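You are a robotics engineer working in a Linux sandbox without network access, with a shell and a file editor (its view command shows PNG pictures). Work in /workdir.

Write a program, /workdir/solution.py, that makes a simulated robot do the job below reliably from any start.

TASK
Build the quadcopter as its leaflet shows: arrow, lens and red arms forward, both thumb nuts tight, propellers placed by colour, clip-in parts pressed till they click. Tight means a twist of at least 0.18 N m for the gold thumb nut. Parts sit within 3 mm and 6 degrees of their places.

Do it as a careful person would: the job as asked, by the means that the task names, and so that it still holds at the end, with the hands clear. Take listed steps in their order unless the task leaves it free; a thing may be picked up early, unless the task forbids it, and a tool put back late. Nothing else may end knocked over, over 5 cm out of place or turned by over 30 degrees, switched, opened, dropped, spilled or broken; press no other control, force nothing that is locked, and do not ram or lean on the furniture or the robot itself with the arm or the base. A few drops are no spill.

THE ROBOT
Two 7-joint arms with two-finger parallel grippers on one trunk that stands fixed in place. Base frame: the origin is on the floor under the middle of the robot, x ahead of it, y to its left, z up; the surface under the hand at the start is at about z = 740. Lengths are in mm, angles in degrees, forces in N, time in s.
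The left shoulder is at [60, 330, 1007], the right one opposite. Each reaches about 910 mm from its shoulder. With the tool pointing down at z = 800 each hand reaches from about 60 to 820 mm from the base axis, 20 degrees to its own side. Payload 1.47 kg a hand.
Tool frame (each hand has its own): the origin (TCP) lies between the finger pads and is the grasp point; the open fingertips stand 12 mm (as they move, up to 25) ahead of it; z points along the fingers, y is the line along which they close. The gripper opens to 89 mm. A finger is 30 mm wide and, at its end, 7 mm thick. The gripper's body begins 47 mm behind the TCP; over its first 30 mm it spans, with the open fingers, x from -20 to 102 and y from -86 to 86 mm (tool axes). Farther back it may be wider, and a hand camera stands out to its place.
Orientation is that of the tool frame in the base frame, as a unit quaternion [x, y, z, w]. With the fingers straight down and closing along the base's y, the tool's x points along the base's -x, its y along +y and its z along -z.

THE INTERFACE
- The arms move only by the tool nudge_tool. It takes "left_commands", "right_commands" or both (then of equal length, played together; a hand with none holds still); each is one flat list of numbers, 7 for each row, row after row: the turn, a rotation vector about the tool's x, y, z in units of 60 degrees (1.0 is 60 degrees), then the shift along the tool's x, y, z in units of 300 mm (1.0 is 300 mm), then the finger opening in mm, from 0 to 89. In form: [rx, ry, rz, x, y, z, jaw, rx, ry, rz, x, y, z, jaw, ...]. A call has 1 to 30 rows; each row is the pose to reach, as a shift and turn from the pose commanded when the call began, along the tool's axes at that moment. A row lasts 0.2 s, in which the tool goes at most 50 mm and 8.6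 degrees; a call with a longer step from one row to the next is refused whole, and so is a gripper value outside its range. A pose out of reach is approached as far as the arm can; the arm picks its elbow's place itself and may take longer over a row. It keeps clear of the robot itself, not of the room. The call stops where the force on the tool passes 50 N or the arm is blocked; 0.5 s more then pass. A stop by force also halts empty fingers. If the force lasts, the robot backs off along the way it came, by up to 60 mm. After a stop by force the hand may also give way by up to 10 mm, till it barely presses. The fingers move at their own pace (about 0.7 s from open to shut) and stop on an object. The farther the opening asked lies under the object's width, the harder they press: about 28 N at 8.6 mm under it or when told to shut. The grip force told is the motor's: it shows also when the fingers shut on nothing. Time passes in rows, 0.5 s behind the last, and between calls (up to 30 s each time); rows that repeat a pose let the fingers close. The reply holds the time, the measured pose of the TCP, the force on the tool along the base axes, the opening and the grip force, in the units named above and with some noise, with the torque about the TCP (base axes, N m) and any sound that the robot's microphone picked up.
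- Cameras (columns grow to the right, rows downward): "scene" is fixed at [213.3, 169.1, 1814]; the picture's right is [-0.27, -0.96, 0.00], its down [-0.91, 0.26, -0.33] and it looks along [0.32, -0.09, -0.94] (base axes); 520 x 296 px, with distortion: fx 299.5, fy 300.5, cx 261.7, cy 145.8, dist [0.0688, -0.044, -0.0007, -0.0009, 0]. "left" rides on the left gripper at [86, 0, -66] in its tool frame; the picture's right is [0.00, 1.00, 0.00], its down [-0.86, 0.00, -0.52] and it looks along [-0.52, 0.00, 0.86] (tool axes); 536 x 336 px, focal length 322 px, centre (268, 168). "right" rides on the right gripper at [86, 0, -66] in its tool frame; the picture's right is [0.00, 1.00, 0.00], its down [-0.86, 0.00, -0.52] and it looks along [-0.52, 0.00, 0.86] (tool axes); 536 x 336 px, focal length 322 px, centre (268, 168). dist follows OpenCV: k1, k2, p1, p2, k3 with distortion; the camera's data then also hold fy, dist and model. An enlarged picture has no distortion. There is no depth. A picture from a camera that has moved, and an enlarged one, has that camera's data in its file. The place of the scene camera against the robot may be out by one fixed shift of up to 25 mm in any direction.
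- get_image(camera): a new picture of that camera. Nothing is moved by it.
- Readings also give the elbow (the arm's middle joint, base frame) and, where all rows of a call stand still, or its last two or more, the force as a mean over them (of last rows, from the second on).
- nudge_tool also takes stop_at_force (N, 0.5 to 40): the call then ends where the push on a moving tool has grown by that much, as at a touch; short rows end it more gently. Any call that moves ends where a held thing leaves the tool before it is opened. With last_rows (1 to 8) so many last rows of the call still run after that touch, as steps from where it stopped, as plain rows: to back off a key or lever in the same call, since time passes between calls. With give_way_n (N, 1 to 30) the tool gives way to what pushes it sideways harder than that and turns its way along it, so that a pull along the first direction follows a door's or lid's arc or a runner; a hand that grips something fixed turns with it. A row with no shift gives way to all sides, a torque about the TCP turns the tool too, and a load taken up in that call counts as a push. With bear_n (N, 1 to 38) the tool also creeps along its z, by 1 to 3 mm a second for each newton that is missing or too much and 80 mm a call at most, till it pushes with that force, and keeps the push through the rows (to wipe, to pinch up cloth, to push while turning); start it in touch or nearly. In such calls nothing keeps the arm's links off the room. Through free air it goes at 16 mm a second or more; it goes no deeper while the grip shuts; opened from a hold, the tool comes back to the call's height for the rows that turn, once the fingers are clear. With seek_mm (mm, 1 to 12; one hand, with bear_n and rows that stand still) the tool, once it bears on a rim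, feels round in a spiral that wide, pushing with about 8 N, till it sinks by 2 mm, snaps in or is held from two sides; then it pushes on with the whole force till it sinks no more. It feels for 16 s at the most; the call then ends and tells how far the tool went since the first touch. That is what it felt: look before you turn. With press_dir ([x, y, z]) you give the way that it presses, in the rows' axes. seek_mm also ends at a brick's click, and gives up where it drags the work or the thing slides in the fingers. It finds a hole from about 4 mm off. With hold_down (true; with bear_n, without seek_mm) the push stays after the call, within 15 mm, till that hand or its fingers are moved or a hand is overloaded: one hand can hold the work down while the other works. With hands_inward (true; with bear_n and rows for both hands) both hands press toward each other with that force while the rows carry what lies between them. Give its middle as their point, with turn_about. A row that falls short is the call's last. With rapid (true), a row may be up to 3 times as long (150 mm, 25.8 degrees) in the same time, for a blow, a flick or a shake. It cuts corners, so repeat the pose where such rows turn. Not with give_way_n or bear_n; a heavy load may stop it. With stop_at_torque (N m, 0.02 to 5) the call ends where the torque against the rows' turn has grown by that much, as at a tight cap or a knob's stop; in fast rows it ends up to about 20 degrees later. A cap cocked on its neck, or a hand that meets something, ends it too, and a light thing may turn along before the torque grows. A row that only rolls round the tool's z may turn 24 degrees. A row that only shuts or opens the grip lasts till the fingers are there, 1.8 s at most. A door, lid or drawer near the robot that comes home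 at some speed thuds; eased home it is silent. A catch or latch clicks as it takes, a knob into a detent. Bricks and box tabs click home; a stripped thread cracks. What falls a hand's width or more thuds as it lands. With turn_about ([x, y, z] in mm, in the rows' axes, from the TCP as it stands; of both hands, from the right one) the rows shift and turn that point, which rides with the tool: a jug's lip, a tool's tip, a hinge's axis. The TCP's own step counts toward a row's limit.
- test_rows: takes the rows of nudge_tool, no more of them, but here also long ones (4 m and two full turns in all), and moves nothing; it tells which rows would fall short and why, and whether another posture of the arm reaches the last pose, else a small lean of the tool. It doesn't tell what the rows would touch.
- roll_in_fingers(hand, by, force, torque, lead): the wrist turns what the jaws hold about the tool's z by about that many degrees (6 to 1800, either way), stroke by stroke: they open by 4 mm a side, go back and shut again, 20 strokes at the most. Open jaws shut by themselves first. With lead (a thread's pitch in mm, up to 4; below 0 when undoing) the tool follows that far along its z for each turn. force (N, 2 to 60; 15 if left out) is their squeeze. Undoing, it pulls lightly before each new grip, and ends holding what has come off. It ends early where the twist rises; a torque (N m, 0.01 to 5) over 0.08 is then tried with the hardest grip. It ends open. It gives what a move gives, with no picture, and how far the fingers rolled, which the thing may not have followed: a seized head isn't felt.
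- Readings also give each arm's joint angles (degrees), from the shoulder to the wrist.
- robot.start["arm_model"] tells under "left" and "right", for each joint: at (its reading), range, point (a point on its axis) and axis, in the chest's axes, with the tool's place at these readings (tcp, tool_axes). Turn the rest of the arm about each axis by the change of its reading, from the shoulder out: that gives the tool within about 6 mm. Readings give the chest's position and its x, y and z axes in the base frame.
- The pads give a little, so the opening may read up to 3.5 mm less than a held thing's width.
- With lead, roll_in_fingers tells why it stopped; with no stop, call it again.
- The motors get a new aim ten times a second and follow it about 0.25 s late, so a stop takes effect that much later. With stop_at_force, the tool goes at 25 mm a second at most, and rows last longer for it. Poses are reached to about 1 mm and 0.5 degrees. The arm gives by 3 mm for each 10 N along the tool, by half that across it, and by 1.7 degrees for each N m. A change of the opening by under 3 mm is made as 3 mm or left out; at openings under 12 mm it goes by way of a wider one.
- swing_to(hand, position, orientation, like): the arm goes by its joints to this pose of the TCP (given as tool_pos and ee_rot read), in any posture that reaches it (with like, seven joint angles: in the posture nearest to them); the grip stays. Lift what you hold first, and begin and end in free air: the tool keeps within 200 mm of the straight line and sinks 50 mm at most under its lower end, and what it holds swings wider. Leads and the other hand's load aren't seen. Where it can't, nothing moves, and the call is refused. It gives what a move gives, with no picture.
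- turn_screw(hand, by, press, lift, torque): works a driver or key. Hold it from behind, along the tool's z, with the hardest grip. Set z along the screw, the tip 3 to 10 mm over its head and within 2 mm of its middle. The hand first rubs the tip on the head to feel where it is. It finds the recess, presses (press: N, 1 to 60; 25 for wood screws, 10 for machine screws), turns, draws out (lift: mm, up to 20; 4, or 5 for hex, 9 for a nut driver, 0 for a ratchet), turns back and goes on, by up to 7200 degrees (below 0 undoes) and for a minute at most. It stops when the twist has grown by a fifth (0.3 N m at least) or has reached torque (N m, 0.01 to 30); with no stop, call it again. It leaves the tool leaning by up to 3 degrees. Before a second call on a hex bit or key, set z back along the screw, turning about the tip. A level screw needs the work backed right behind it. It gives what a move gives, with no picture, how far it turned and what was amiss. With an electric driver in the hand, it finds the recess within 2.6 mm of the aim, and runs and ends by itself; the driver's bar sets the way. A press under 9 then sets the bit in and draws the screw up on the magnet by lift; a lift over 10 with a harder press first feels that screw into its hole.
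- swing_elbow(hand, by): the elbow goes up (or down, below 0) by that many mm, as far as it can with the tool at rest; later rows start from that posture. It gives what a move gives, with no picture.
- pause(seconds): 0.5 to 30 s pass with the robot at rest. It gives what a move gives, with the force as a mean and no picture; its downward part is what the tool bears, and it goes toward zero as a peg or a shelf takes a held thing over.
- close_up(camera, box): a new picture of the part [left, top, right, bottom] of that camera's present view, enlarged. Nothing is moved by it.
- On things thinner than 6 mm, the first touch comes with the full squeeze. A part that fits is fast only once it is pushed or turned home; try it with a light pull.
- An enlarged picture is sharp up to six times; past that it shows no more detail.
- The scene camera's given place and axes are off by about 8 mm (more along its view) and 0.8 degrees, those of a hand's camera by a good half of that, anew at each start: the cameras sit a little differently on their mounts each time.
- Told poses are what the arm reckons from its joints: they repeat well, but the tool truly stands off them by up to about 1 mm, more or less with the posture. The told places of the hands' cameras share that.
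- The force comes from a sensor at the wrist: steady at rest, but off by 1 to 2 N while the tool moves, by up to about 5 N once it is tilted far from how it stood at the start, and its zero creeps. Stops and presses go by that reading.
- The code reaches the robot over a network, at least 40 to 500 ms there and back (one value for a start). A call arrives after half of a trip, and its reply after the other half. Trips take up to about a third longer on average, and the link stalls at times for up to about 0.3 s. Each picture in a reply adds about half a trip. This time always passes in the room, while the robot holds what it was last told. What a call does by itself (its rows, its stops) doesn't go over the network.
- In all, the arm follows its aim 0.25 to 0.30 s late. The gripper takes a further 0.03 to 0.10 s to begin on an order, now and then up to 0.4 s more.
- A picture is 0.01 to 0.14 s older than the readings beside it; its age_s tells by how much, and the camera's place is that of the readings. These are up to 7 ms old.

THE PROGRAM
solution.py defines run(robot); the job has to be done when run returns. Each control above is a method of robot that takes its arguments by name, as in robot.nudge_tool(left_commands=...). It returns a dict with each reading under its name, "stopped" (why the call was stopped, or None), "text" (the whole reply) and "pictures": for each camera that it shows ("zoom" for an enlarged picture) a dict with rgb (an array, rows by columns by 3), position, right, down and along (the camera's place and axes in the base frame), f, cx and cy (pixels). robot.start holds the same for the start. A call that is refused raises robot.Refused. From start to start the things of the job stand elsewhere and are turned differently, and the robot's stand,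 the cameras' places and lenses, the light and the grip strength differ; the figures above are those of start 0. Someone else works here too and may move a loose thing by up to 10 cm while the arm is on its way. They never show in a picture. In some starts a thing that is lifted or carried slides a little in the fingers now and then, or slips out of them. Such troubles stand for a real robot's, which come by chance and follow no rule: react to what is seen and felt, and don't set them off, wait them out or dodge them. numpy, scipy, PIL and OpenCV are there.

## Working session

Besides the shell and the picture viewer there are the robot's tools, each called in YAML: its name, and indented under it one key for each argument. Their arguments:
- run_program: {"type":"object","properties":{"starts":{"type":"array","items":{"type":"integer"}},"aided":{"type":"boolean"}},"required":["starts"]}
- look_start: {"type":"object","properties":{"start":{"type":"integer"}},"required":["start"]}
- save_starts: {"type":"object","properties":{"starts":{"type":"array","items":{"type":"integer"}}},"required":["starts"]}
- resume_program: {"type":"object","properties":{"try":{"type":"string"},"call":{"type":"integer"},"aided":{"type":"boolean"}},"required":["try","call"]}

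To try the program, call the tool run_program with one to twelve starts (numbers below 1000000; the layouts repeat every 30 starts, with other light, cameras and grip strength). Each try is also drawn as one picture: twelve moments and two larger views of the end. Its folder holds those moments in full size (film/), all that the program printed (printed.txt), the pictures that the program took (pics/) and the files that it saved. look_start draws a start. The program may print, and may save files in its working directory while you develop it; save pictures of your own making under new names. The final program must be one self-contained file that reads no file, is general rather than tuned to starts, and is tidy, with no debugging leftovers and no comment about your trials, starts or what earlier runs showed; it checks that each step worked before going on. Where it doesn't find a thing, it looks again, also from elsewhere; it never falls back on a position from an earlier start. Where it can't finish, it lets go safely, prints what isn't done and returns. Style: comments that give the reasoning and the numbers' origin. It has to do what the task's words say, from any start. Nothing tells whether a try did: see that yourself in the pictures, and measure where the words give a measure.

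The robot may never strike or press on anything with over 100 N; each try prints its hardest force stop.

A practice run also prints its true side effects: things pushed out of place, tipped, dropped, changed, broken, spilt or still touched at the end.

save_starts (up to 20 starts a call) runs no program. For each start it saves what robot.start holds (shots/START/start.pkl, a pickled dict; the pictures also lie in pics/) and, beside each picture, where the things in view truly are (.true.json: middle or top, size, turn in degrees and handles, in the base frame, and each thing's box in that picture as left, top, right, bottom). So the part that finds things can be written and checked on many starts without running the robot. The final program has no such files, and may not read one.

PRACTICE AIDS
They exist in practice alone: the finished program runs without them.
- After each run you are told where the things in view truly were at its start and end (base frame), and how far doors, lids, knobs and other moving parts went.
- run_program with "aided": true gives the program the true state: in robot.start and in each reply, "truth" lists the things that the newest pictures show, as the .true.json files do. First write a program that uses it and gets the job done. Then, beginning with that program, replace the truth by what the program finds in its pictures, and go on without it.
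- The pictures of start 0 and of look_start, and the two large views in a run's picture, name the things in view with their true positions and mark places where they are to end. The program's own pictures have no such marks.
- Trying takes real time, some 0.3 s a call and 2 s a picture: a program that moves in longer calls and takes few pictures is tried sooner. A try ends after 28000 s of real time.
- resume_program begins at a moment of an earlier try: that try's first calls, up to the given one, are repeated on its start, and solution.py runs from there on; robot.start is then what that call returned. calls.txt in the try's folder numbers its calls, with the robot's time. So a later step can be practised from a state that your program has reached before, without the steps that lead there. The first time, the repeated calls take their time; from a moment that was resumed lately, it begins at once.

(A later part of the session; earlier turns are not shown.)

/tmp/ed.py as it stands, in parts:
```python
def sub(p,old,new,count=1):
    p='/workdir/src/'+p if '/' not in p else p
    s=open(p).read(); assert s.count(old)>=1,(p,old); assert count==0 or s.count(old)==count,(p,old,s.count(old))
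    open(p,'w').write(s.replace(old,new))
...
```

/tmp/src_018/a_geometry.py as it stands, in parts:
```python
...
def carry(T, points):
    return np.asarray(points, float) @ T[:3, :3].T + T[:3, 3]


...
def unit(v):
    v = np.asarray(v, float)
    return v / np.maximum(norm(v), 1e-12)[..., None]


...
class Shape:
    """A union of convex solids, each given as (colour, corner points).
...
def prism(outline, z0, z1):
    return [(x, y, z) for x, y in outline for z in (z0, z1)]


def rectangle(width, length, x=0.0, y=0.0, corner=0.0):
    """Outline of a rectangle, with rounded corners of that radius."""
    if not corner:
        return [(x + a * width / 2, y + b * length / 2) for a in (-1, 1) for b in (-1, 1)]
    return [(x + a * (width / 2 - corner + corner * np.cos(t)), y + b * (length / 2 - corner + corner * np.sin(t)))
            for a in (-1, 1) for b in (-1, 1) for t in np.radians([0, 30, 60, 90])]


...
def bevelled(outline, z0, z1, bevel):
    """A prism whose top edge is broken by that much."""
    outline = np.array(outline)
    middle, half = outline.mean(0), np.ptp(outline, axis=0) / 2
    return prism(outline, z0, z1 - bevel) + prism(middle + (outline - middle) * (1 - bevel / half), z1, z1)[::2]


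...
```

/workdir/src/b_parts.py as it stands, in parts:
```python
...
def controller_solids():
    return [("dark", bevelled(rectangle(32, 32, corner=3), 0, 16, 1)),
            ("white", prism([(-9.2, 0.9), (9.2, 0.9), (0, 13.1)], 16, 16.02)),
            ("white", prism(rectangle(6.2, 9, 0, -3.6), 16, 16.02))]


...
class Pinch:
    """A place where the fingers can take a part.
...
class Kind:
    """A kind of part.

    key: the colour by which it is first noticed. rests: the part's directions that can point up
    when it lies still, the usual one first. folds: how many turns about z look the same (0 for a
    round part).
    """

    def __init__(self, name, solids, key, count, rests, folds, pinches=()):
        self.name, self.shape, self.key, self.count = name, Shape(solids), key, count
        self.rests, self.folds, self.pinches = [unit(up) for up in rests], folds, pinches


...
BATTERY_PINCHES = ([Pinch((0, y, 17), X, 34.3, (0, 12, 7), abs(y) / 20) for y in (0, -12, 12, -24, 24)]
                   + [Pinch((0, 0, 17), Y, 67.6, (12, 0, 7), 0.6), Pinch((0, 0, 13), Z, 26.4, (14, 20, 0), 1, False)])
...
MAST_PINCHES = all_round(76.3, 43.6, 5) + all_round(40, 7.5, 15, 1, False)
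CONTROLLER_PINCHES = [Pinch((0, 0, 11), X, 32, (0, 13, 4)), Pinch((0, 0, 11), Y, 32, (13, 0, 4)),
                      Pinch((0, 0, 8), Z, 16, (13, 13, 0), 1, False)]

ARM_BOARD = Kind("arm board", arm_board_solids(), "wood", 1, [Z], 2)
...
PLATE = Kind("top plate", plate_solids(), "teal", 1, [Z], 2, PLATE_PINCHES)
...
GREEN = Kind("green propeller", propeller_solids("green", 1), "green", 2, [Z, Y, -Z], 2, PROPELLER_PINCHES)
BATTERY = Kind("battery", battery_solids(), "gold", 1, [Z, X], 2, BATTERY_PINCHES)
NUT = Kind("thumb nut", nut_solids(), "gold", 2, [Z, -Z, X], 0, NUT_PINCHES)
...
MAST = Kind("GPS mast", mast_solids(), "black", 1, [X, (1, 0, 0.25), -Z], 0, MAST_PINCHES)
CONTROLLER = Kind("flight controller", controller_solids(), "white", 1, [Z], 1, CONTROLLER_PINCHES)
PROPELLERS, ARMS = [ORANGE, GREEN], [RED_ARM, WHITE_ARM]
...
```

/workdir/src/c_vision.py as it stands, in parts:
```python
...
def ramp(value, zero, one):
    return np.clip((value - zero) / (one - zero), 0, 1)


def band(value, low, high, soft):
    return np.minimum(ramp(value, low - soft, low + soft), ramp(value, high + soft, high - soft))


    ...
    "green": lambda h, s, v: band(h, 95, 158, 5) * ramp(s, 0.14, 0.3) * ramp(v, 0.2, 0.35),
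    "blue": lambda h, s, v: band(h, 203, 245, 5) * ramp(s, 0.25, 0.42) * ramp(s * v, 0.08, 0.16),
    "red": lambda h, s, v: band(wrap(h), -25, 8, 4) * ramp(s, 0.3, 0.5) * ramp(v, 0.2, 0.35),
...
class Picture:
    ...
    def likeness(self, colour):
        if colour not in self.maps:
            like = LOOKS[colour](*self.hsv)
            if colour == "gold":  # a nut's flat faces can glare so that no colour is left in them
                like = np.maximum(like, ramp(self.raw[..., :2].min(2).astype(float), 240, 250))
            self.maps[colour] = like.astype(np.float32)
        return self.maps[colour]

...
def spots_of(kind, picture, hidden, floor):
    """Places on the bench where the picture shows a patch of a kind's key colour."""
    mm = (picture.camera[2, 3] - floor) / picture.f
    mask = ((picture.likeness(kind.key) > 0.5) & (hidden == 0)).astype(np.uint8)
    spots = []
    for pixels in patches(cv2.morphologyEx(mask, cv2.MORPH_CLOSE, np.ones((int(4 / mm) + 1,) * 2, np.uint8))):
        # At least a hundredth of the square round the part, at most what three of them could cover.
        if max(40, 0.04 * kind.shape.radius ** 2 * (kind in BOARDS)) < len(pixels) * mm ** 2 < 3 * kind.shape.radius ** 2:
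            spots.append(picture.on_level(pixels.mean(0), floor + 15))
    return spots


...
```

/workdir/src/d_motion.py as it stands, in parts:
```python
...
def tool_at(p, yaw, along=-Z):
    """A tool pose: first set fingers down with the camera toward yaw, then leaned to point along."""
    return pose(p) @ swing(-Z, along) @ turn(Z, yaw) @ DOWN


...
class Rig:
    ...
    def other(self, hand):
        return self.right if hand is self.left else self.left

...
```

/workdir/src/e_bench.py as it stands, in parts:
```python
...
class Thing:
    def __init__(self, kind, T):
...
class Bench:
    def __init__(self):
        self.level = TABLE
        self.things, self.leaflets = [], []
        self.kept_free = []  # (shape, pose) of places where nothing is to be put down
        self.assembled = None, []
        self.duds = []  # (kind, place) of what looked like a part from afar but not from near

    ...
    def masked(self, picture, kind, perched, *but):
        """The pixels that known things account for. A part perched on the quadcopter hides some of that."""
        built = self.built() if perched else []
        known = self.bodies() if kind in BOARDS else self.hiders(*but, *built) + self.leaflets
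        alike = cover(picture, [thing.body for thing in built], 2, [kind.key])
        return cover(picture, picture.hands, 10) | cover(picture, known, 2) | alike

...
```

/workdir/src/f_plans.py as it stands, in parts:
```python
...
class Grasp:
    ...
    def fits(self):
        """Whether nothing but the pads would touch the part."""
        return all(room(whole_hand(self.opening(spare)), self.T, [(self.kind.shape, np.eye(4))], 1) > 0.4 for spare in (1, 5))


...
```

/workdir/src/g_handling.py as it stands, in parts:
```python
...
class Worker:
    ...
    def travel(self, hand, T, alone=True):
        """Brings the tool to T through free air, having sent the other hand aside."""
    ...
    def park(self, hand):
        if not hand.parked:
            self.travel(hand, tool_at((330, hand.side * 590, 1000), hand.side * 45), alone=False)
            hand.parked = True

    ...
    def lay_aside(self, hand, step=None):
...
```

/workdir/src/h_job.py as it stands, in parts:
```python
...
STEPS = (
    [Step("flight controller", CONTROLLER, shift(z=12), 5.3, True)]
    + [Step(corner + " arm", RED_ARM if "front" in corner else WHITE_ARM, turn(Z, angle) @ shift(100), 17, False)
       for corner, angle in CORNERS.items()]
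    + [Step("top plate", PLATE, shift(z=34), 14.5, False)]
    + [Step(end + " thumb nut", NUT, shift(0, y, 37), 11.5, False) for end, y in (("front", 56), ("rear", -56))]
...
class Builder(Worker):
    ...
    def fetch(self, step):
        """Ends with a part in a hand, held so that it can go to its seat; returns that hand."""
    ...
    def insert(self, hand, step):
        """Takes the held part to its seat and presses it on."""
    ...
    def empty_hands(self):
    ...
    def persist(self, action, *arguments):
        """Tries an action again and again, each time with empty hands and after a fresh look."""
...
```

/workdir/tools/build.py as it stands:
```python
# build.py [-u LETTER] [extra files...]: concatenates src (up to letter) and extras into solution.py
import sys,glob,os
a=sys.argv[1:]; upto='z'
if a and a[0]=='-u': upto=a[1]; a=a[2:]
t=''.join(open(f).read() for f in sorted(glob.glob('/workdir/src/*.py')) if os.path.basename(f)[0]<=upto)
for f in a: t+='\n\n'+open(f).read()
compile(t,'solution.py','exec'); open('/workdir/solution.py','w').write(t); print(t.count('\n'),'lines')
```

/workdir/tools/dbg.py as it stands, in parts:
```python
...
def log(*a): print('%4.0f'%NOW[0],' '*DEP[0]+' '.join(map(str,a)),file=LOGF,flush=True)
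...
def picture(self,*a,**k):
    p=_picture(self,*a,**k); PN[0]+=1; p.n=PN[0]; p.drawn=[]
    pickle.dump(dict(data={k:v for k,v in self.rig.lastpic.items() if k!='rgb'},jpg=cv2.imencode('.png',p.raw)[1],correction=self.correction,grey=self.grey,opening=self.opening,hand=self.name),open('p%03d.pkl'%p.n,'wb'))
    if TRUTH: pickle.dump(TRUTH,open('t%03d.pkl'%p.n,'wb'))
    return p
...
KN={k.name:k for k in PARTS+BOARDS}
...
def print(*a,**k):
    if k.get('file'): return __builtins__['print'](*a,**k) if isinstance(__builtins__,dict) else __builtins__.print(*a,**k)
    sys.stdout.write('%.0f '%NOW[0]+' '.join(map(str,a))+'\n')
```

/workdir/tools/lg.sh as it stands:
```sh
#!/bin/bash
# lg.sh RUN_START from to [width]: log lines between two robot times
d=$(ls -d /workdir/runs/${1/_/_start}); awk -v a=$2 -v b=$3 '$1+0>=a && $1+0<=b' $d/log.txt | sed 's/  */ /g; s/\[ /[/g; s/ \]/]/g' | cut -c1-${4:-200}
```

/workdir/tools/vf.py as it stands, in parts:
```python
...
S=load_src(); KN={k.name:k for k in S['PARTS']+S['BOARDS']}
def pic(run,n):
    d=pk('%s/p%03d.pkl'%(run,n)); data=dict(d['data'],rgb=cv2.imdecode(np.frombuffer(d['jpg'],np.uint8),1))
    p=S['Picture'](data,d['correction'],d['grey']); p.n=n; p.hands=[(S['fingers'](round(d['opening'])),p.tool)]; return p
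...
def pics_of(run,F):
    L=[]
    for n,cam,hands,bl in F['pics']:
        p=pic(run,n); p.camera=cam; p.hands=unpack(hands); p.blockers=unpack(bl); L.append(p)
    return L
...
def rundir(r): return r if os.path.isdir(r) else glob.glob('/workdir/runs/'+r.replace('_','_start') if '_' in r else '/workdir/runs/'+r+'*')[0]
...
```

View /workdir/view/m1.png

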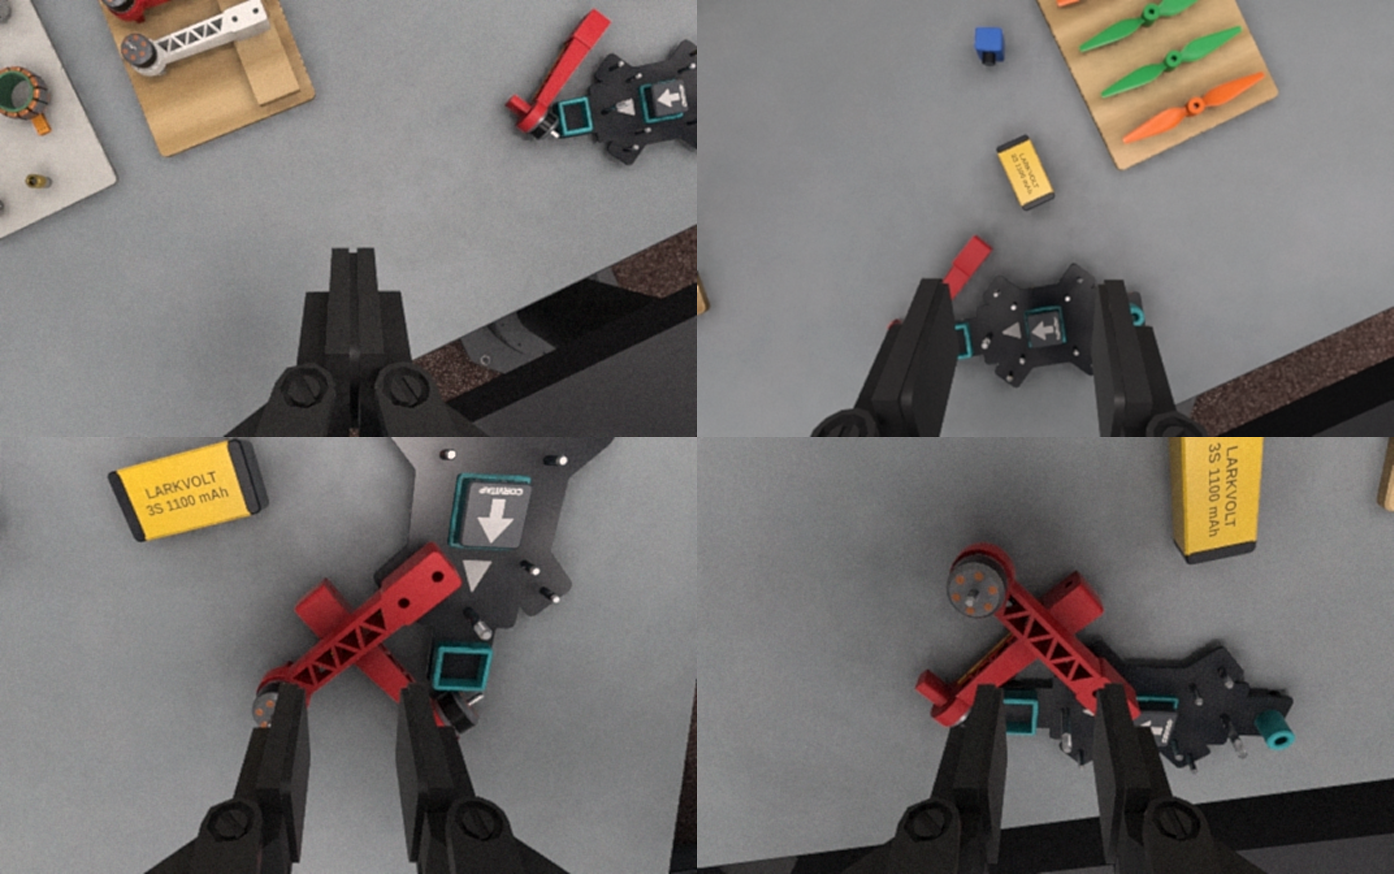

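View /workdir/view/m.png

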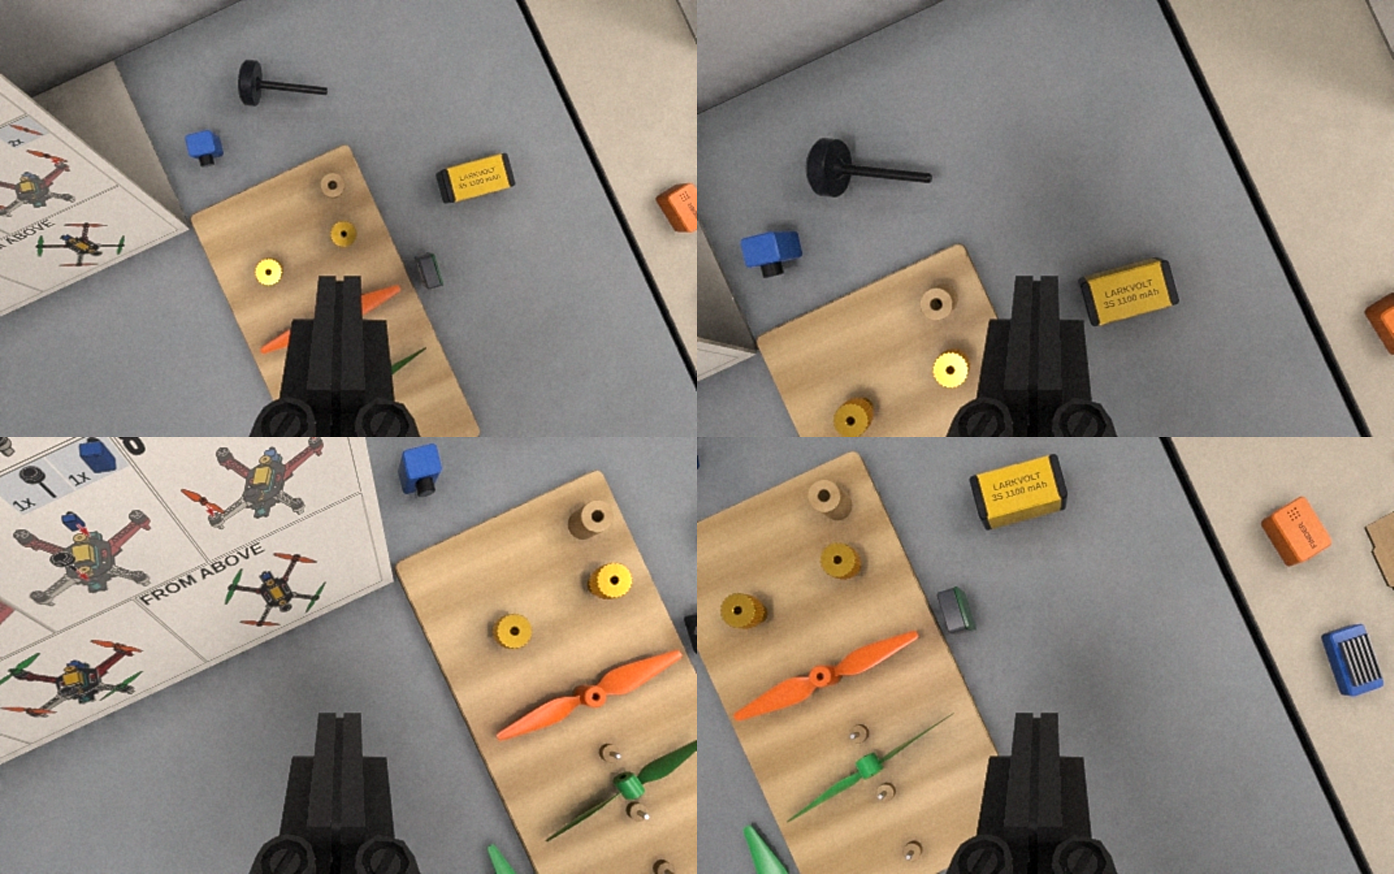

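```bash
cd /workdir && grep -h "stock \[29" runs/026_start164/log.txt | cut -c1-700; grep -l "left the tool" runs/*/log.txt | while read f; do echo "$f: $(grep -B3 'left the tool' $f | grep -v 'fit \|recogn' | cut -c1-110 | sed 's/  */ /g' | tr '\n' '|')"; done; ls -d runs/* | wc -l; for d in runs/*; do if [ -f $d/printed.txt ]; then echo "$d $(tail -1 $d/log.txt 2>/dev/null | cut -c1-5) $(grep -c slipped $d/printed.txt)"; fi; done | awk '$2>400' | tr '\n' ';'
```

```text
 204  stock [29, 30, 31, 32, 33, 34] top plate [875. 414. 759.]0.97; red arm [685. 405. 777.]0.72; white arm [630. 409. 779.]0.82; white arm [741. 401. 777.]0.81; orange propeller [ 517. -202.  760.]0.89; orange propeller [ 669. -200.  758.]0.73; green propeller [ 618. -201.  758.]0.73; green propeller [ 567. -200.  758.]0.79; battery [528. -25. 752.]0.61; thumb nut [ 740. -146.  761.]0.68; thumb nut [ 806. -276.  763.]0.68; nose camera [654. -43. 756.]0.85; GPS mast [ 700. -406.  756.]0.95; hub plate [381.  24. 763.]0.78; red arm [446. 101. 750.]0.71 MISSING []
runs/017_start60/log.txt:  874 take(Pick(right w16 mid[0. 0. 5.5] lean1 inpart180 roll6 spare8 cost2.2), [2]) #384| 888 #391 nudge_tool stopped in row 3 (right hand): the held thing left the tool; the commanded pose is now |
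runs/018_start102/log.txt:  184 take(Pick(left w18 mid[-16. 0. 27.] lean0 inpart0 roll138 spare8 cost1.0), [2]) #108| 195 #114 nudge_tool stopped in row 3 (left hand): the held thing left the tool; the commanded pose is now t|--| 240 insert(left, front right arm) #141| 243 #142 swing_to heard: thud | stopped (left hand): the held thing left the tool; the commanded pose is no|
runs/018_start92/log.txt:  543 take(Pick(right w26 mid[ 0. 0. 16.9] lean1 inpart0 roll-2 spare8 cost0.7), [2]) #412| 553 #419 nudge_tool stopped in row 3 (right hand): the held thing left the tool; the commanded pose is now |--|1069 insert(right, battery) #601|1071 #602 swing_to heard: thud | stopped (right hand): the held thing left the tool; the commanded pose is n|--|1487 take(Pick(right w16 mid[0. 0. 7.3] lean3 inpart180 roll86 spare8 cost2.4), [2]) #922|1498 #929 nudge_tool heard: thud | stopped in row 3 (right hand): the held thing left the tool; the commande|
runs/020_start125/log.txt:  159 insert(left, flight controller) #81| 161 #82 swing_to heard: thud | stopped (left hand): the held thing left the tool; the commanded pose is now|
runs/020_start138/log.txt:  281 insert(left, rear right arm) #169| 283 #170 swing_to heard: thud | stopped (left hand): the held thing left the tool; the commanded pose is no|--| 375 put_down(left, [390. 260. 739.3] y30 t0) #223| 383 #226 nudge_tool stopped in row 8 (left hand): the held thing left the tool; the commanded pose is now t|
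runs/026_start164/log.txt:  181 insert(left, front right arm) #92| 184 #93 swing_to stopped (left hand): the held thing left the tool; the commanded pose is now the measured |
runs/026_start168/log.txt:  130 insert(right, flight controller) #64| 132 #65 swing_to heard: thud | stopped (right hand): the held thing left the tool; the commanded pose is no|
77
runs/009_start1 hub p 0;runs/010_start1  CHEC 0;runs/011_start24 locat 0;runs/012_start11     d 0;runs/012_start13    sw 0;runs/012_start2     d 0;runs/012_start3    sw 0;runs/012_start5 right 0;runs/012_start7    sw 0;runs/014_start24  659  0;runs/015_start24  828  0;runs/016_start24 1174  0;runs/017_start60 1806  1;runs/017_start62 1614  1;runs/017_start67  676  0;runs/017_start69 1263  0;runs/018_start101 1591  0;runs/018_start102 1482  2;runs/018_start106  622  0;runs/018_start115 1634  0;runs/018_start90  657  0;runs/018_start92 1561  3;runs/018_start93 1964  0;runs/018_start97 2029  0;runs/020_start102 1409  0;runs/020_start106 1009  0;runs/020_start125 1426  1;runs/020_start138 1192  2;runs/023_start125  942  0;runs/024_start102 1587  0;runs/025_start102 1583  0;runs/026_start155 1301  0;runs/026_start157  440  0;runs/026_start164  498  1;runs/026_start166 1228  0;runs/026_start168  424  1;runs/026_start175 1326  0;runs/026_start178 1155  0;runs/026_start179 1329  0;
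```

```bash
cd /workdir && cat tools/dev.py | head -60; cat > /tmp/z.py <<'E'
import sys; sys.path.insert(0,'/workdir/tools')
from vf import *
ims=[]
for run,n,box in (('026_168',43,(150,80,250,170)),('026_168',29,(280,165,380,255)),('026_168',20,None),('026_168',21,None),('026_168',23,None),('026_157',24,None)):
    p=pic(rundir(run),n); im=p.raw
    if box: im=im[box[1]:box[3],box[0]:box[2]]
    ims.append(cv2.resize(im,(560,400) ,interpolation=cv2.INTER_CUBIC))
cv2.imwrite('view/m.png',np.vstack([np.hstack(ims[:3]),np.hstack(ims[3:])])[...,::-1])
E
python3 /tmp/z.py
```

```text
import pickle,glob,sys,os
import numpy as np,cv2
np.set_printoptions(precision=2,suppress=True,linewidth=170)
def load_src(upto='z'):
    ns={}
    for f in sorted(glob.glob('/workdir/src/*.py')):
        if os.path.basename(f)[0]<=upto: exec(compile(open(f).read(),f,'exec'),ns)
    return ns
def pk(f): return pickle.load(open(f,'rb'))
def draw(S,pic,items,sc=2,reach=None):
    im=cv2.resize(np.clip(pic.rgb*140,0,255).astype(np.uint8)[:,:,::-1],None,fx=sc,fy=sc,interpolation=cv2.INTER_CUBIC)
    for shape,T in items:
        P=S['outline'](shape,T,pic)[0]
        px=pic.project(S['carry'](T,P))[0]
        col=[(255,0,255)]*len(px)
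        if reach:
            P,pl,ln,cl=S['find_edges'](shape,T,pic,reach)
            miss=((S['carry'](T,P)-pic.camera[:3,3])*pl).sum(1)
            col=[(0,255,0) if c>.15 and abs(m)<.4 else (0,255,255) if c>.15 else (255,0,255) for c,m in zip(cl,miss)]
        for q,c in zip(px,col): cv2.circle(im,tuple(np.round(((q+.5)*sc-.5)*16).astype(int)),int(16*(1.2 if sc>1 else .6)),c,-1,cv2.LINE_AA,4)
    return im
def ortho(S,pic,T,x0,x1,y0,y1,res=6,grid=10):
    xs=np.arange(x0,x1,1/res); ys=np.arange(y1,y0,-1/res)
    P=np.stack(np.meshgrid(xs,ys)+(np.zeros((len(ys),len(xs))),),-1)
    im=S['sample'](pic.rgb,pic.project(S['carry'](T,P))[0]); im=np.clip(im**.8*150,0,255).astype(np.uint8)[:,:,::-1].copy()
    o=im.copy()
    for x in range(int(np.ceil(x0/grid))*grid,int(x1),grid):
        u=int(round((x-x0)*res)); cv2.line(o,(u,0),(u,im.shape[0]),(0,255,255),1); cv2.putText(im,str(x),(u+1,10),0,.35,(0,255,255),1); cv2.putText(o,str(x),(u+1,10),0,.35,(0,255,255),1)
    for y in range(int(np.ceil(y0/grid))*grid,int(y1),grid):
        v=int(round((y1-y)*res)); cv2.line(o,(0,v),(im.shape[1],v),(0,255,255),1); cv2.putText(im,str(y),(1,v-1),0,.35,(0,255,255),1); cv2.putText(o,str(y),(1,v-1),0,.35,(0,255,255),1)
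    return cv2.addWeighted(im,.7,o,.3,0)
def grid(ims,cols,out='/workdir/view/m.png'):
    H=max(i.shape[0] for i in ims); W=max(i.shape[1] for i in ims); rows=(len(ims)+cols-1)//cols
    o=np.zeros((rows*H,cols*W,3),np.uint8)
    for k,im in enumerate(ims): o[k//cols*H:k//cols*H+im.shape[0],k%cols*W:k%cols*W+im.shape[1]]=im
    cv2.imwrite(out,o)
def kept(S,f):
    d=pk(f); C=d['told']
    p=S['Picture'](dict(f=d['f'],cx=d['centre'][0],cy=d['centre'][1],position=C[:3,3],right=C[:3,0],down=C[:3,1],along=C[:3,2],rgb=d['rgb']),np.eye(4),(135,135,135))
    p.camera=d['camera']; p.blockers=[(S['Shape'](s),T) for s,T in d['blockers']]; p.items=d['items']; return p
```

View /workdir/view/m.png

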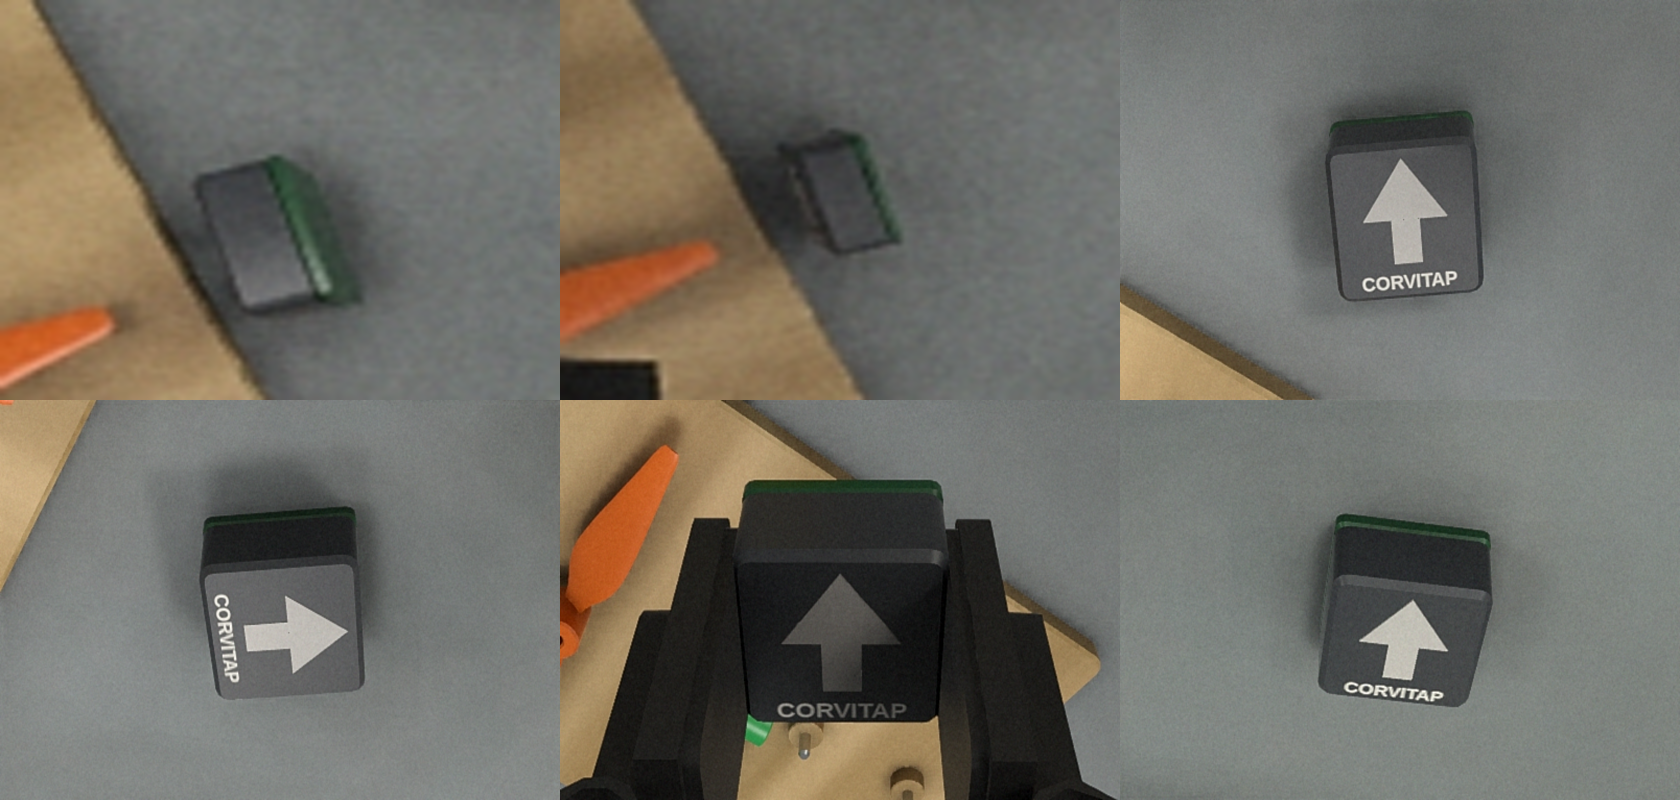

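```bash
cd /workdir && tools/lg.sh 018_92 1065 1200 170 | grep -v "fit .* arm\|propeller\|nut" | head -30; grep -l "hand_over(.*battery" runs/*/log.txt; grep -h "take(.*w26 mid\[ 0.  0. 13\|w68" runs/*/log.txt | head
```

```text
1069 fit battery [106] 0.85/174 d[0.1 -0.6 0.1] r[-0.2 -0.4 0.1]
1069 insert(right, battery) #601
1071 #602 swing_to heard: thud | stopped (right hand): the held thing left the tool; the commanded pose is now the measured one F [-2.3 3. 0.] open 0.0
1071 TROUBLE the right arm was stopped on its way in insert 
1071 empty_hands() #602
1071 put_down(right, [330. -280. 739.8] y90 t0) #602
1074 TROUBLE the battery slipped out of the fingers in put_down 
1074 empty_hands() #603
1074 look_again() #603
1096 fit quad [110, 111] 0.60/1728 d[-0.1 0.5 1.1] r[0.2 0.4 0.1]
1096 fit nose camera [109, 112] 0.94/257 d[0. 0.1 1.9] r[1.3 0.8 -0.1]
1096 fit GPS mast [112] 1.00/242 d[-0.4 0.6 -0.1] r[-0. -0.2 0.6]
1096 mount(battery) #617
1096 locate(battery@[580.6 -61.3 741.2] y88 t1, right) #617
1103 fit battery [113, 114] 0.74/423 d[0.5 -1.2 -1.] r[-0.1 -1.4 0.1]
1103 recognise battery ('0.75/425', '[581.8 -60.9 740.1] y88 t1')
1103 take(Pick(right w34 mid[0. 0. 17.] lean1 inpart0 roll-29 spare8 cost0.7), [2]) #621
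1106 fit battery [115] 0.90/238 d[-0.2 -0.6 0.4] r[-0.7 0.2 -0.1]
1106 fit battery [113, 114, 115] 0.77/643 d[0.2 0.4 -0.5] r[0.6 -0.4 0.]
1112 fit battery [116] 0.79/139 d[-0.1 -0.7 0.2] r[-0.2 0.1 -0.2]
1112 insert(right, battery) #629
1116 fit battery [117] 0.65/113 d[-0.1 0.2 0.1] r[0.2 0.2 -0.]
1116 fit quad [117] 0.71/637 d[0. -1.2 0.5] r[0. -0. -1.3]
1116 fit top plate [117] 0.71/265 d[-0.2 -0.1 -0.1] r[-0. -0. 0.1]
1129 #644 nudge_tool heard: snap F [-0.7 -0.5 8.] open 34.0
1129 PUSH 15.8:0 8.9:1 8.6:1 7.6:4 7.2:5 5.3:5 4.7:7 4.2:9 3.8:11 3.5:13 3.0:15 -0.7:9 CLICK [-0.1 -0.5 9.4]
1134 mount(GPS mast) #647
1134 locate(GPS mast@[764.3 -509.9 756.6] y-139 t90, right) #647
1140 fit GPS mast [118, 119] 0.96/433 d[6.3 1.3 -3.1] r[-0. 0.2 -1.4]
1140 recognise GPS mast ('0.97/436', '[765.8 -506.9 763.1] y131 t90')
 780  relay(battery@[ 929.2 -336.8  739.8] y-16 t1, [1]) -> Pick(right w68 mid[ 0.  0. 17.] lean46 inpart45 roll-5 spare8 cost4.6) skew12 1.4s
 780  take(Pick(right w68 mid[ 0.  0. 17.] lean46 inpart45 roll-5 spare8 cost4.6) skew12, [2]) #310
 780   grip(Pick(right w68 mid[ 0.  0. 17.] lean46 inpart45 roll-5 spare8 cost4.6) skew12, [2]) #310
 835  relay(battery@[ 928.7 -337.   739.8] y-16 t1, [1]) -> Pick(right w68 mid[ 0.  0. 17.] lean39 inpart38 roll-5 spare8 cost5.8) skew12 
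 835  take(Pick(right w68 mid[ 0.  0. 17.] lean39 inpart38 roll-5 spare8 cost5.8) skew12, [2]) #338
 835   grip(Pick(right w68 mid[ 0.  0. 17.] lean39 inpart38 roll-5 spare8 cost5.8) skew12, [2]) #338
```

```bash
cd /workdir && cat > tools/xr.py <<'E'
def run(robot):
    b=Builder(robot); b.persist(b.get_to_know)
    for step in (STEPS[8],STEPS[0],STEPS[5]):
        try:
            hand=b.fetch(step); other=b.rig.other(hand); s=hand.side
            b.travel(hand,tool_at((520,s*30,1010),0,unit((0,-s,-0.25))))
            b.travel(other,tool_at((520,-s*(130+60*(step.kind is PLATE)),990),0,unit((0,s,-0.05))),alone=False)
            p=other.picture(carry(hand.tool@hand.load.T,step.kind.shape.points)); log('UNDERSIDE',p.n,step.name)
            b.park(other); b.lay_aside(hand)
        except Exception as e: print(e); b.empty_hands()
E
python3 tools/build.py tools/dbg.py tools/xr.py
```

```text
2476 lines
```

run_program:
  starts: [9]

```text
start 9: the program ran to its end; ended at 211 s after 120 calls; force stops 0; side effects: none; picture: runs/027_start9/film.png
truly, at the start (base frame, mm): quadcopter hub plate middle [642.0, 201.0, 764.0], turned 157.0 degrees; red motor arm middle [399.0, 495.0, 766.0], turned 24.0 degrees; red motor arm middle [624.0, 430.0, 779.0], turned 90.0 degrees; white motor arm middle [568.0, 430.0, 779.0], turned 90.0 degrees; white motor arm middle [680.0, 430.0, 779.0], turned 90.0 degrees; top plate middle [762.0, 430.0, 763.0], turned 0.0 degrees; orange push-on propeller middle [507.0, -175.0, 761.0], turned 0.0 degrees; green push-on propeller middle [594.0, -119.0, 755.0], turned -179.0 degrees; orange push-on propeller middle [657.0, -175.0, 761.0], turned 0.0 degrees; green push-on propeller middle [557.0,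 -175.0, 761.0], turned 0.0 degrees; flight controller middle [405.0, -226.0, 748.0], turned -35.0 degrees; gold thumb nut middle [712.0, -177.0, 759.0], turned 90.0 degrees; gold thumb nut middle [737.0, -337.0, 751.0], turned 15.0 degrees; clip-in battery middle [665.0, -333.0, 753.0], turned 141.0 degrees; nose camera middle [382.0, 20.0, 755.0], turned 130.0 degrees; gps mast middle [664.0, 32.0, 762.0], turned 163.0 degrees
truly, at the end (base frame, mm): quadcopter hub plate middle [642.0, 201.0, 764.0], turned 157.0 degrees; red motor arm middle [399.0, 495.0, 766.0], turned 24.0 degrees; red motor arm middle [624.0, 430.0, 779.0], turned 90.0 degrees; white motor arm middle [568.0, 430.0, 779.0], turned 90.0 degrees; white motor arm middle [680.0, 430.0, 779.0], turned 90.0 degrees; top plate middle [488.0, 142.0, 747.0], turned -120.0 degrees; orange push-on propeller middle [507.0, -175.0, 761.0], turned 0.0 degrees; green push-on propeller middle [594.0, -119.0, 755.0], turned -179.0 degrees; orange push-on propeller middle [657.0, -175.0, 761.0], turned 0.0 degrees; green push-on propeller middle [557.0, -175.0, 761.0], turned 0.0 degrees; flight controller middle [368.0, 141.0, 748.0], turned -30.0 degrees; gold thumb nut middle [712.0, -177.0, 759.0], turned 90.0 degrees; gold thumb nut middle [737.0, -337.0, 751.0], turned 15.0 degrees; nose camera middle [382.0, 20.0, 755.0], turned 130.0 degrees; gps mast middle [664.0, 32.0, 762.0], turned 163.0 degrees; spares box right front ear middle [386.0, -684.0, 741.0], turned to -0.0 degrees (shut 90.0, open 0.0)
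truly, parts that move: spares box right front ear turns from 90 (shut) to 0 (open) degrees: -0 at the start, -0 to -0 on the way, -0 at the end
```

```bash
cd /workdir; cat runs/027_start9/printed.txt; python3 tools/vf.py 027_9 $(grep UNDERSIDE runs/027_start9/log.txt | awk '{print $3}') -n -s 1.1 -c 3
```

```text
(no output)
```

View /workdir/view/m.png

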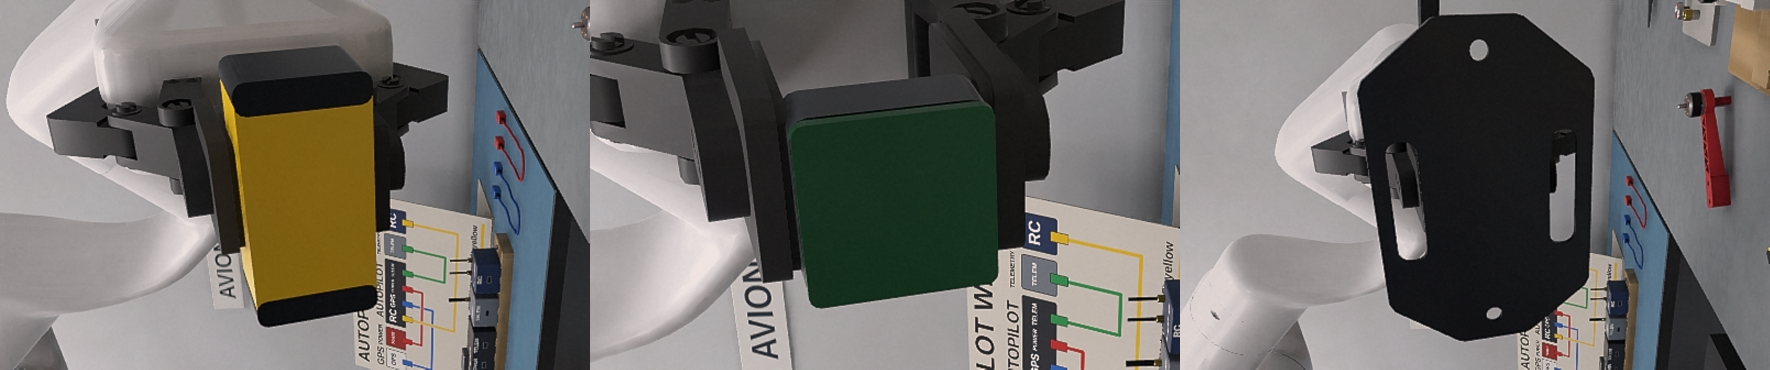

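```bash
cd /workdir && cat tools/ed.py && cat > /tmp/e.py <<'E'
import sys; sys.path.insert(0,'/workdir/tools')
from ed import *
B,C,E_,F,G,H=['/workdir/src/'+n for n in ('b_parts.py','c_vision.py','e_bench.py','f_plans.py','g_handling.py','h_job.py')]
sub(B,'''    return [("dark", bevelled(rectangle(32, 32, corner=3), 0, 16, 1)),
''','''    return [("circuit", prism(rectangle(32, 32, corner=3), 0, 3)), ("dark", bevelled(rectangle(32, 32, corner=3), 3, 16, 1)),
''')
sub(B,'''    key: the colour by which it is first noticed. rests''','''    keys: the colours by which it is first noticed. rests''')
sub(B,'''    def __init__(self, name, solids, key, count, rests, folds, pinches=()):
        self.name, self.shape, self.key, self.count = name, Shape(solids), key, count
''','''    def __init__(self, name, solids, keys, count, rests, folds, pinches=()):
        self.name, self.shape, self.keys, self.count = name, Shape(solids), keys.split(), count
''')
sub(B,'''CONTROLLER_PINCHES = [Pinch((0, 0, 11), X, 32, (0, 13, 4)), Pinch((0, 0, 11), Y, 32, (13, 0, 4)),
                      Pinch((0, 0, 8), Z, 16, (13, 13, 0), 1, False)]''','''CONTROLLER_PINCHES = [Pinch((0, 0, 11), X, 32, (0, 13, 4)), Pinch((0, 0, 11), Y, 32, (13, 0, 4)),
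                      Pinch((0, 0, 5), X, 32, (0, 13, 4), 0.5, False), Pinch((0, 0, 5), Y, 32, (13, 0, 4), 0.5, False),
                      Pinch((0, 0, 8), Z, 16, (13, 13, 0), 1, False)]''')
sub(B,'''"gold", 1, [Z, X], 2, BATTERY_PINCHES)''','''"gold", 1, [Z, X, -X, Y, -Y, -Z], 2, BATTERY_PINCHES)''')
sub(B,'''controller_solids(), "white", 1, [Z], 1,''','''controller_solids(), "white circuit", 1, [Z, X, -X, Y, -Y, -Z], 1,''')
sub(C,'''    "blue": lambda''','''    "circuit": lambda h, s, v: band(h, 95, 165, 5) * ramp(s, 0.18, 0.34) * ramp(v, 0.08, 0.15),
    "blue": lambda''')
sub(C,'''    """Places on the bench where the picture shows a patch of a kind's key colour."""''','''    """Places on the bench where the picture shows a patch of a kind's key colours."""''')
sub(C,'''    mask = ((picture.likeness(kind.key) > 0.5) & (hidden == 0)).astype(np.uint8)
''','''    mask = ((np.max([picture.likeness(key) for key in kind.keys], axis=0) > 0.5) & (hidden == 0)).astype(np.uint8)
''')
sub(E_,"2, [kind.key])","2, kind.keys)")
E
python3 /tmp/e.py
cat > /tmp/t1.py <<'E'
import sys; sys.path.insert(0,'/workdir/tools')
from vf import *
import glob
for run in sorted(glob.glob('/workdir/runs/026*'))+sorted(glob.glob('/workdir/runs/020*')):
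    out=[]
    for F in [F for F in fits(run) if F['kind']=='flight controller'][:5]:
        P=pics_of(run,F); f=S['fit_pose'](KN[F['kind']].shape,F['T'],P,F['prior'],F['reaches'])
        v=S['twist'](S['inv'](F['out'])@f.T)
        out.append('%.2f/%.0f d%s'%(f.share,f.matched,v[3:].round(1)))
    print(run[-12:],*out)
E
python3 /tmp/t1.py
```

```text
def sub(p,old,new,count=1):
    p='/workdir/src/'+p if '/' not in p else p
    s=open(p).read(); assert s.count(old)>=1,(p,old); assert count==0 or s.count(old)==count,(p,old,s.count(old))
    open(p,'w').write(s.replace(old,new))
def between(p,a,b,new):
    p='/workdir/src/'+p if '/' not in p else p
    s=open(p).read(); i=s.index(a); j=s.index(b,i) if b else len(s)
    open(p,'w').write(s[:i]+new+s[j:])
026_start155 0.83/355 d[ 0. -0.  0.] 0.87/193 d[-0.  0. -0.] 0.81/551 d[ 0. -0.  0.] 0.80/135 d[ 0.  0. -0.] 0.80/128 d[ 0.4 -0.  -0.3]
026_start157 0.84/380 d[ 0.  0. -0.] 0.88/167 d[0. 0. 0.] 0.85/547 d[-0. -0. -0.] 0.73/120 d[-0.  -0.5  0.5] 0.92/404 d[ 0. -0.  0.]
026_start164 0.62/307 d[-0. -0. -0.] 0.91/200 d[-0.  0.  0.] 0.67/484 d[-0.4 -0.2 -0.8] 0.80/128 d[ 0.  0. -0.] 0.91/141 d[-0.1  0.   0. ]
026_start166 0.61/286 d[0. 0. 0.] 0.75/168 d[ 0. -0.  0.] 0.62/442 d[-0.  0.  0.] 0.81/136 d[-0.  0. -0.] 0.79/125 d[ 0.1 -0.   0. ]
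026_start168 0.91/384 d[ 0. -0. -0.] 0.94/206 d[0. 0. 0.] 0.93/595 d[ 0.   0.1 -0. ] 0.85/135 d[0.  0.3 0.2]
026_start175 0.70/347 d[-0.   0.1 -0.1] 0.94/209 d[-0.  0. -0.] 0.75/538 d[-0.1  0.1 -0.2] 0.79/126 d[-0.  0. -0.] 0.76/119 d[ 0.2 -0.   0.2]
026_start178 0.83/351 d[-0. -0.  0.] 0.95/211 d[-0. -0.  0.] 0.88/569 d[-0.  0. -0.] 0.00/0 d[0. 0. 0.] 0.64/321 d[-0.1 -0.1 -0. ]
026_start179 0.70/313 d[ 0.1  0.  -0.1] 0.70/157 d[-0.3 -0.   0.3] 0.66/440 d[-0.1  0.1  0. ] 0.99/121 d[ 0. -0. -0.] 0.68/336 d[0. 0. 0.]
020_start102 0.60/302 d[ 0.1  0.1 -0. ] 0.98/216 d[0. 0. 0.] 0.71/512 d[ 0.1  0.1 -0. ] 0.80/126 d[-0.  0.  0.] 0.83/112 d[ 0.  -0.1 -0. ]
020_start106 0.63/297 d[0.1 0.  0. ] 0.73/163 d[-0. -0. -0.] 0.67/465 d[0.1 0.1 0.1] 0.81/136 d[-0.  0. -0.] 0.79/125 d[0. 0. 0.]
020_start125 0.91/366 d[ 0.1  0.  -0. ] 0.83/186 d[ 0.1  0.  -0.1] 0.80/527 d[ 0.  -0.1  0. ] 0.80/134 d[ 0. -0. -0.] 0.58/290 d[-0.1 -0.   0. ]
020_start138 0.87/383 d[ 0. -0. -0.] 0.88/194 d[ 0. -0. -0.] 0.87/576 d[0. 0. 0.] 0.79/124 d[-0.  -0.1 -0.1] 0.79/110 d[0.  0.1 0.1]
```

```bash
cd /workdir && tools/lg.sh 026_166 0 200 | grep "fit flight" | head -4; tools/lg.sh 026_178 0 300 | grep -i "flight" | head -14;  python3 tools/vf.py 026_166 $(tools/lg.sh 026_166 0 200 | grep "fit flight" | head -1 | sed 's/.*controller \[\([0-9]*\), \([0-9]*\)\].*/\1:fl \2:fl/') -r -s 1.4
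```

```text
 113 fit flight controller [20, 21] 0.84/320 d[0.5 0.3 0.5] r[1. 0.4 0.1] 
 119 fit flight controller [22] 0.99/190 d[-0.1 0.2 -0.1] r[-0.2 -0.6 -0.1] 
 119 fit flight controller [20, 21, 22] 0.88/503 d[0. -0.2 0.1] r[-0.2 0.7 0.1] 
 126 fit flight controller [23] 0.99/135 d[0.2 0.2 -0.] r[0.2 -1.1 0.1] 
 100 mount(flight controller) #52
 100 locate(flight controller@[608.3 -561.6 740.] y-169 t2, right) #52
 108 fit flight controller [20, 21] 0.95/339 d[-0.3 0.3 0.8] r[1.7 -0.5 -0.3] 
 110 fit flight controller [22] 1.00/189 d[-0. 0.1 -0.4] r[-0.3 0.4 -0.1] 
 110 fit flight controller [20, 21, 22] 0.98/534 d[-0.1 -0.1 0.4] r[-0.1 0.1 -0.1] 
 117 TROUBLE the fingers didn't close on the flight controller as they should in grip 
 137 fit flight controller [28, 27] 0.00/0 d[0. 0. -0.] r[0. 0. 0.] 
 137 mount(flight controller) #78
 137 locate(flight controller@[663.4 -641.9 736.6] y-164 t3, right) #78
 143 fit flight controller [29, 30] 0.94/366 d[-2.5 -2.1 4.8] r[2.8 0.7 0.2] 
 147 fit flight controller [31] 1.00/189 d[0.4 0. -0.9] r[-0.3 0.8 -0.1] 
 147 fit flight controller [29, 30, 31] 0.96/555 d[-0.5 -0.1 0.9] r[0. -0.5 0.] 
 154 fit flight controller [32] 0.95/121 d[-0.1 0.3 -0.] r[-0.1 1.2 -0.1] 
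 154 insert(right, flight controller) #90
20 flight controller 0.61/286 d[0.5 0.3 0.5] r[1.1 0.3 0.1]
21 flight controller 0.61/286 d[0.5 0.3 0.5] r[1.1 0.3 0.1]
```

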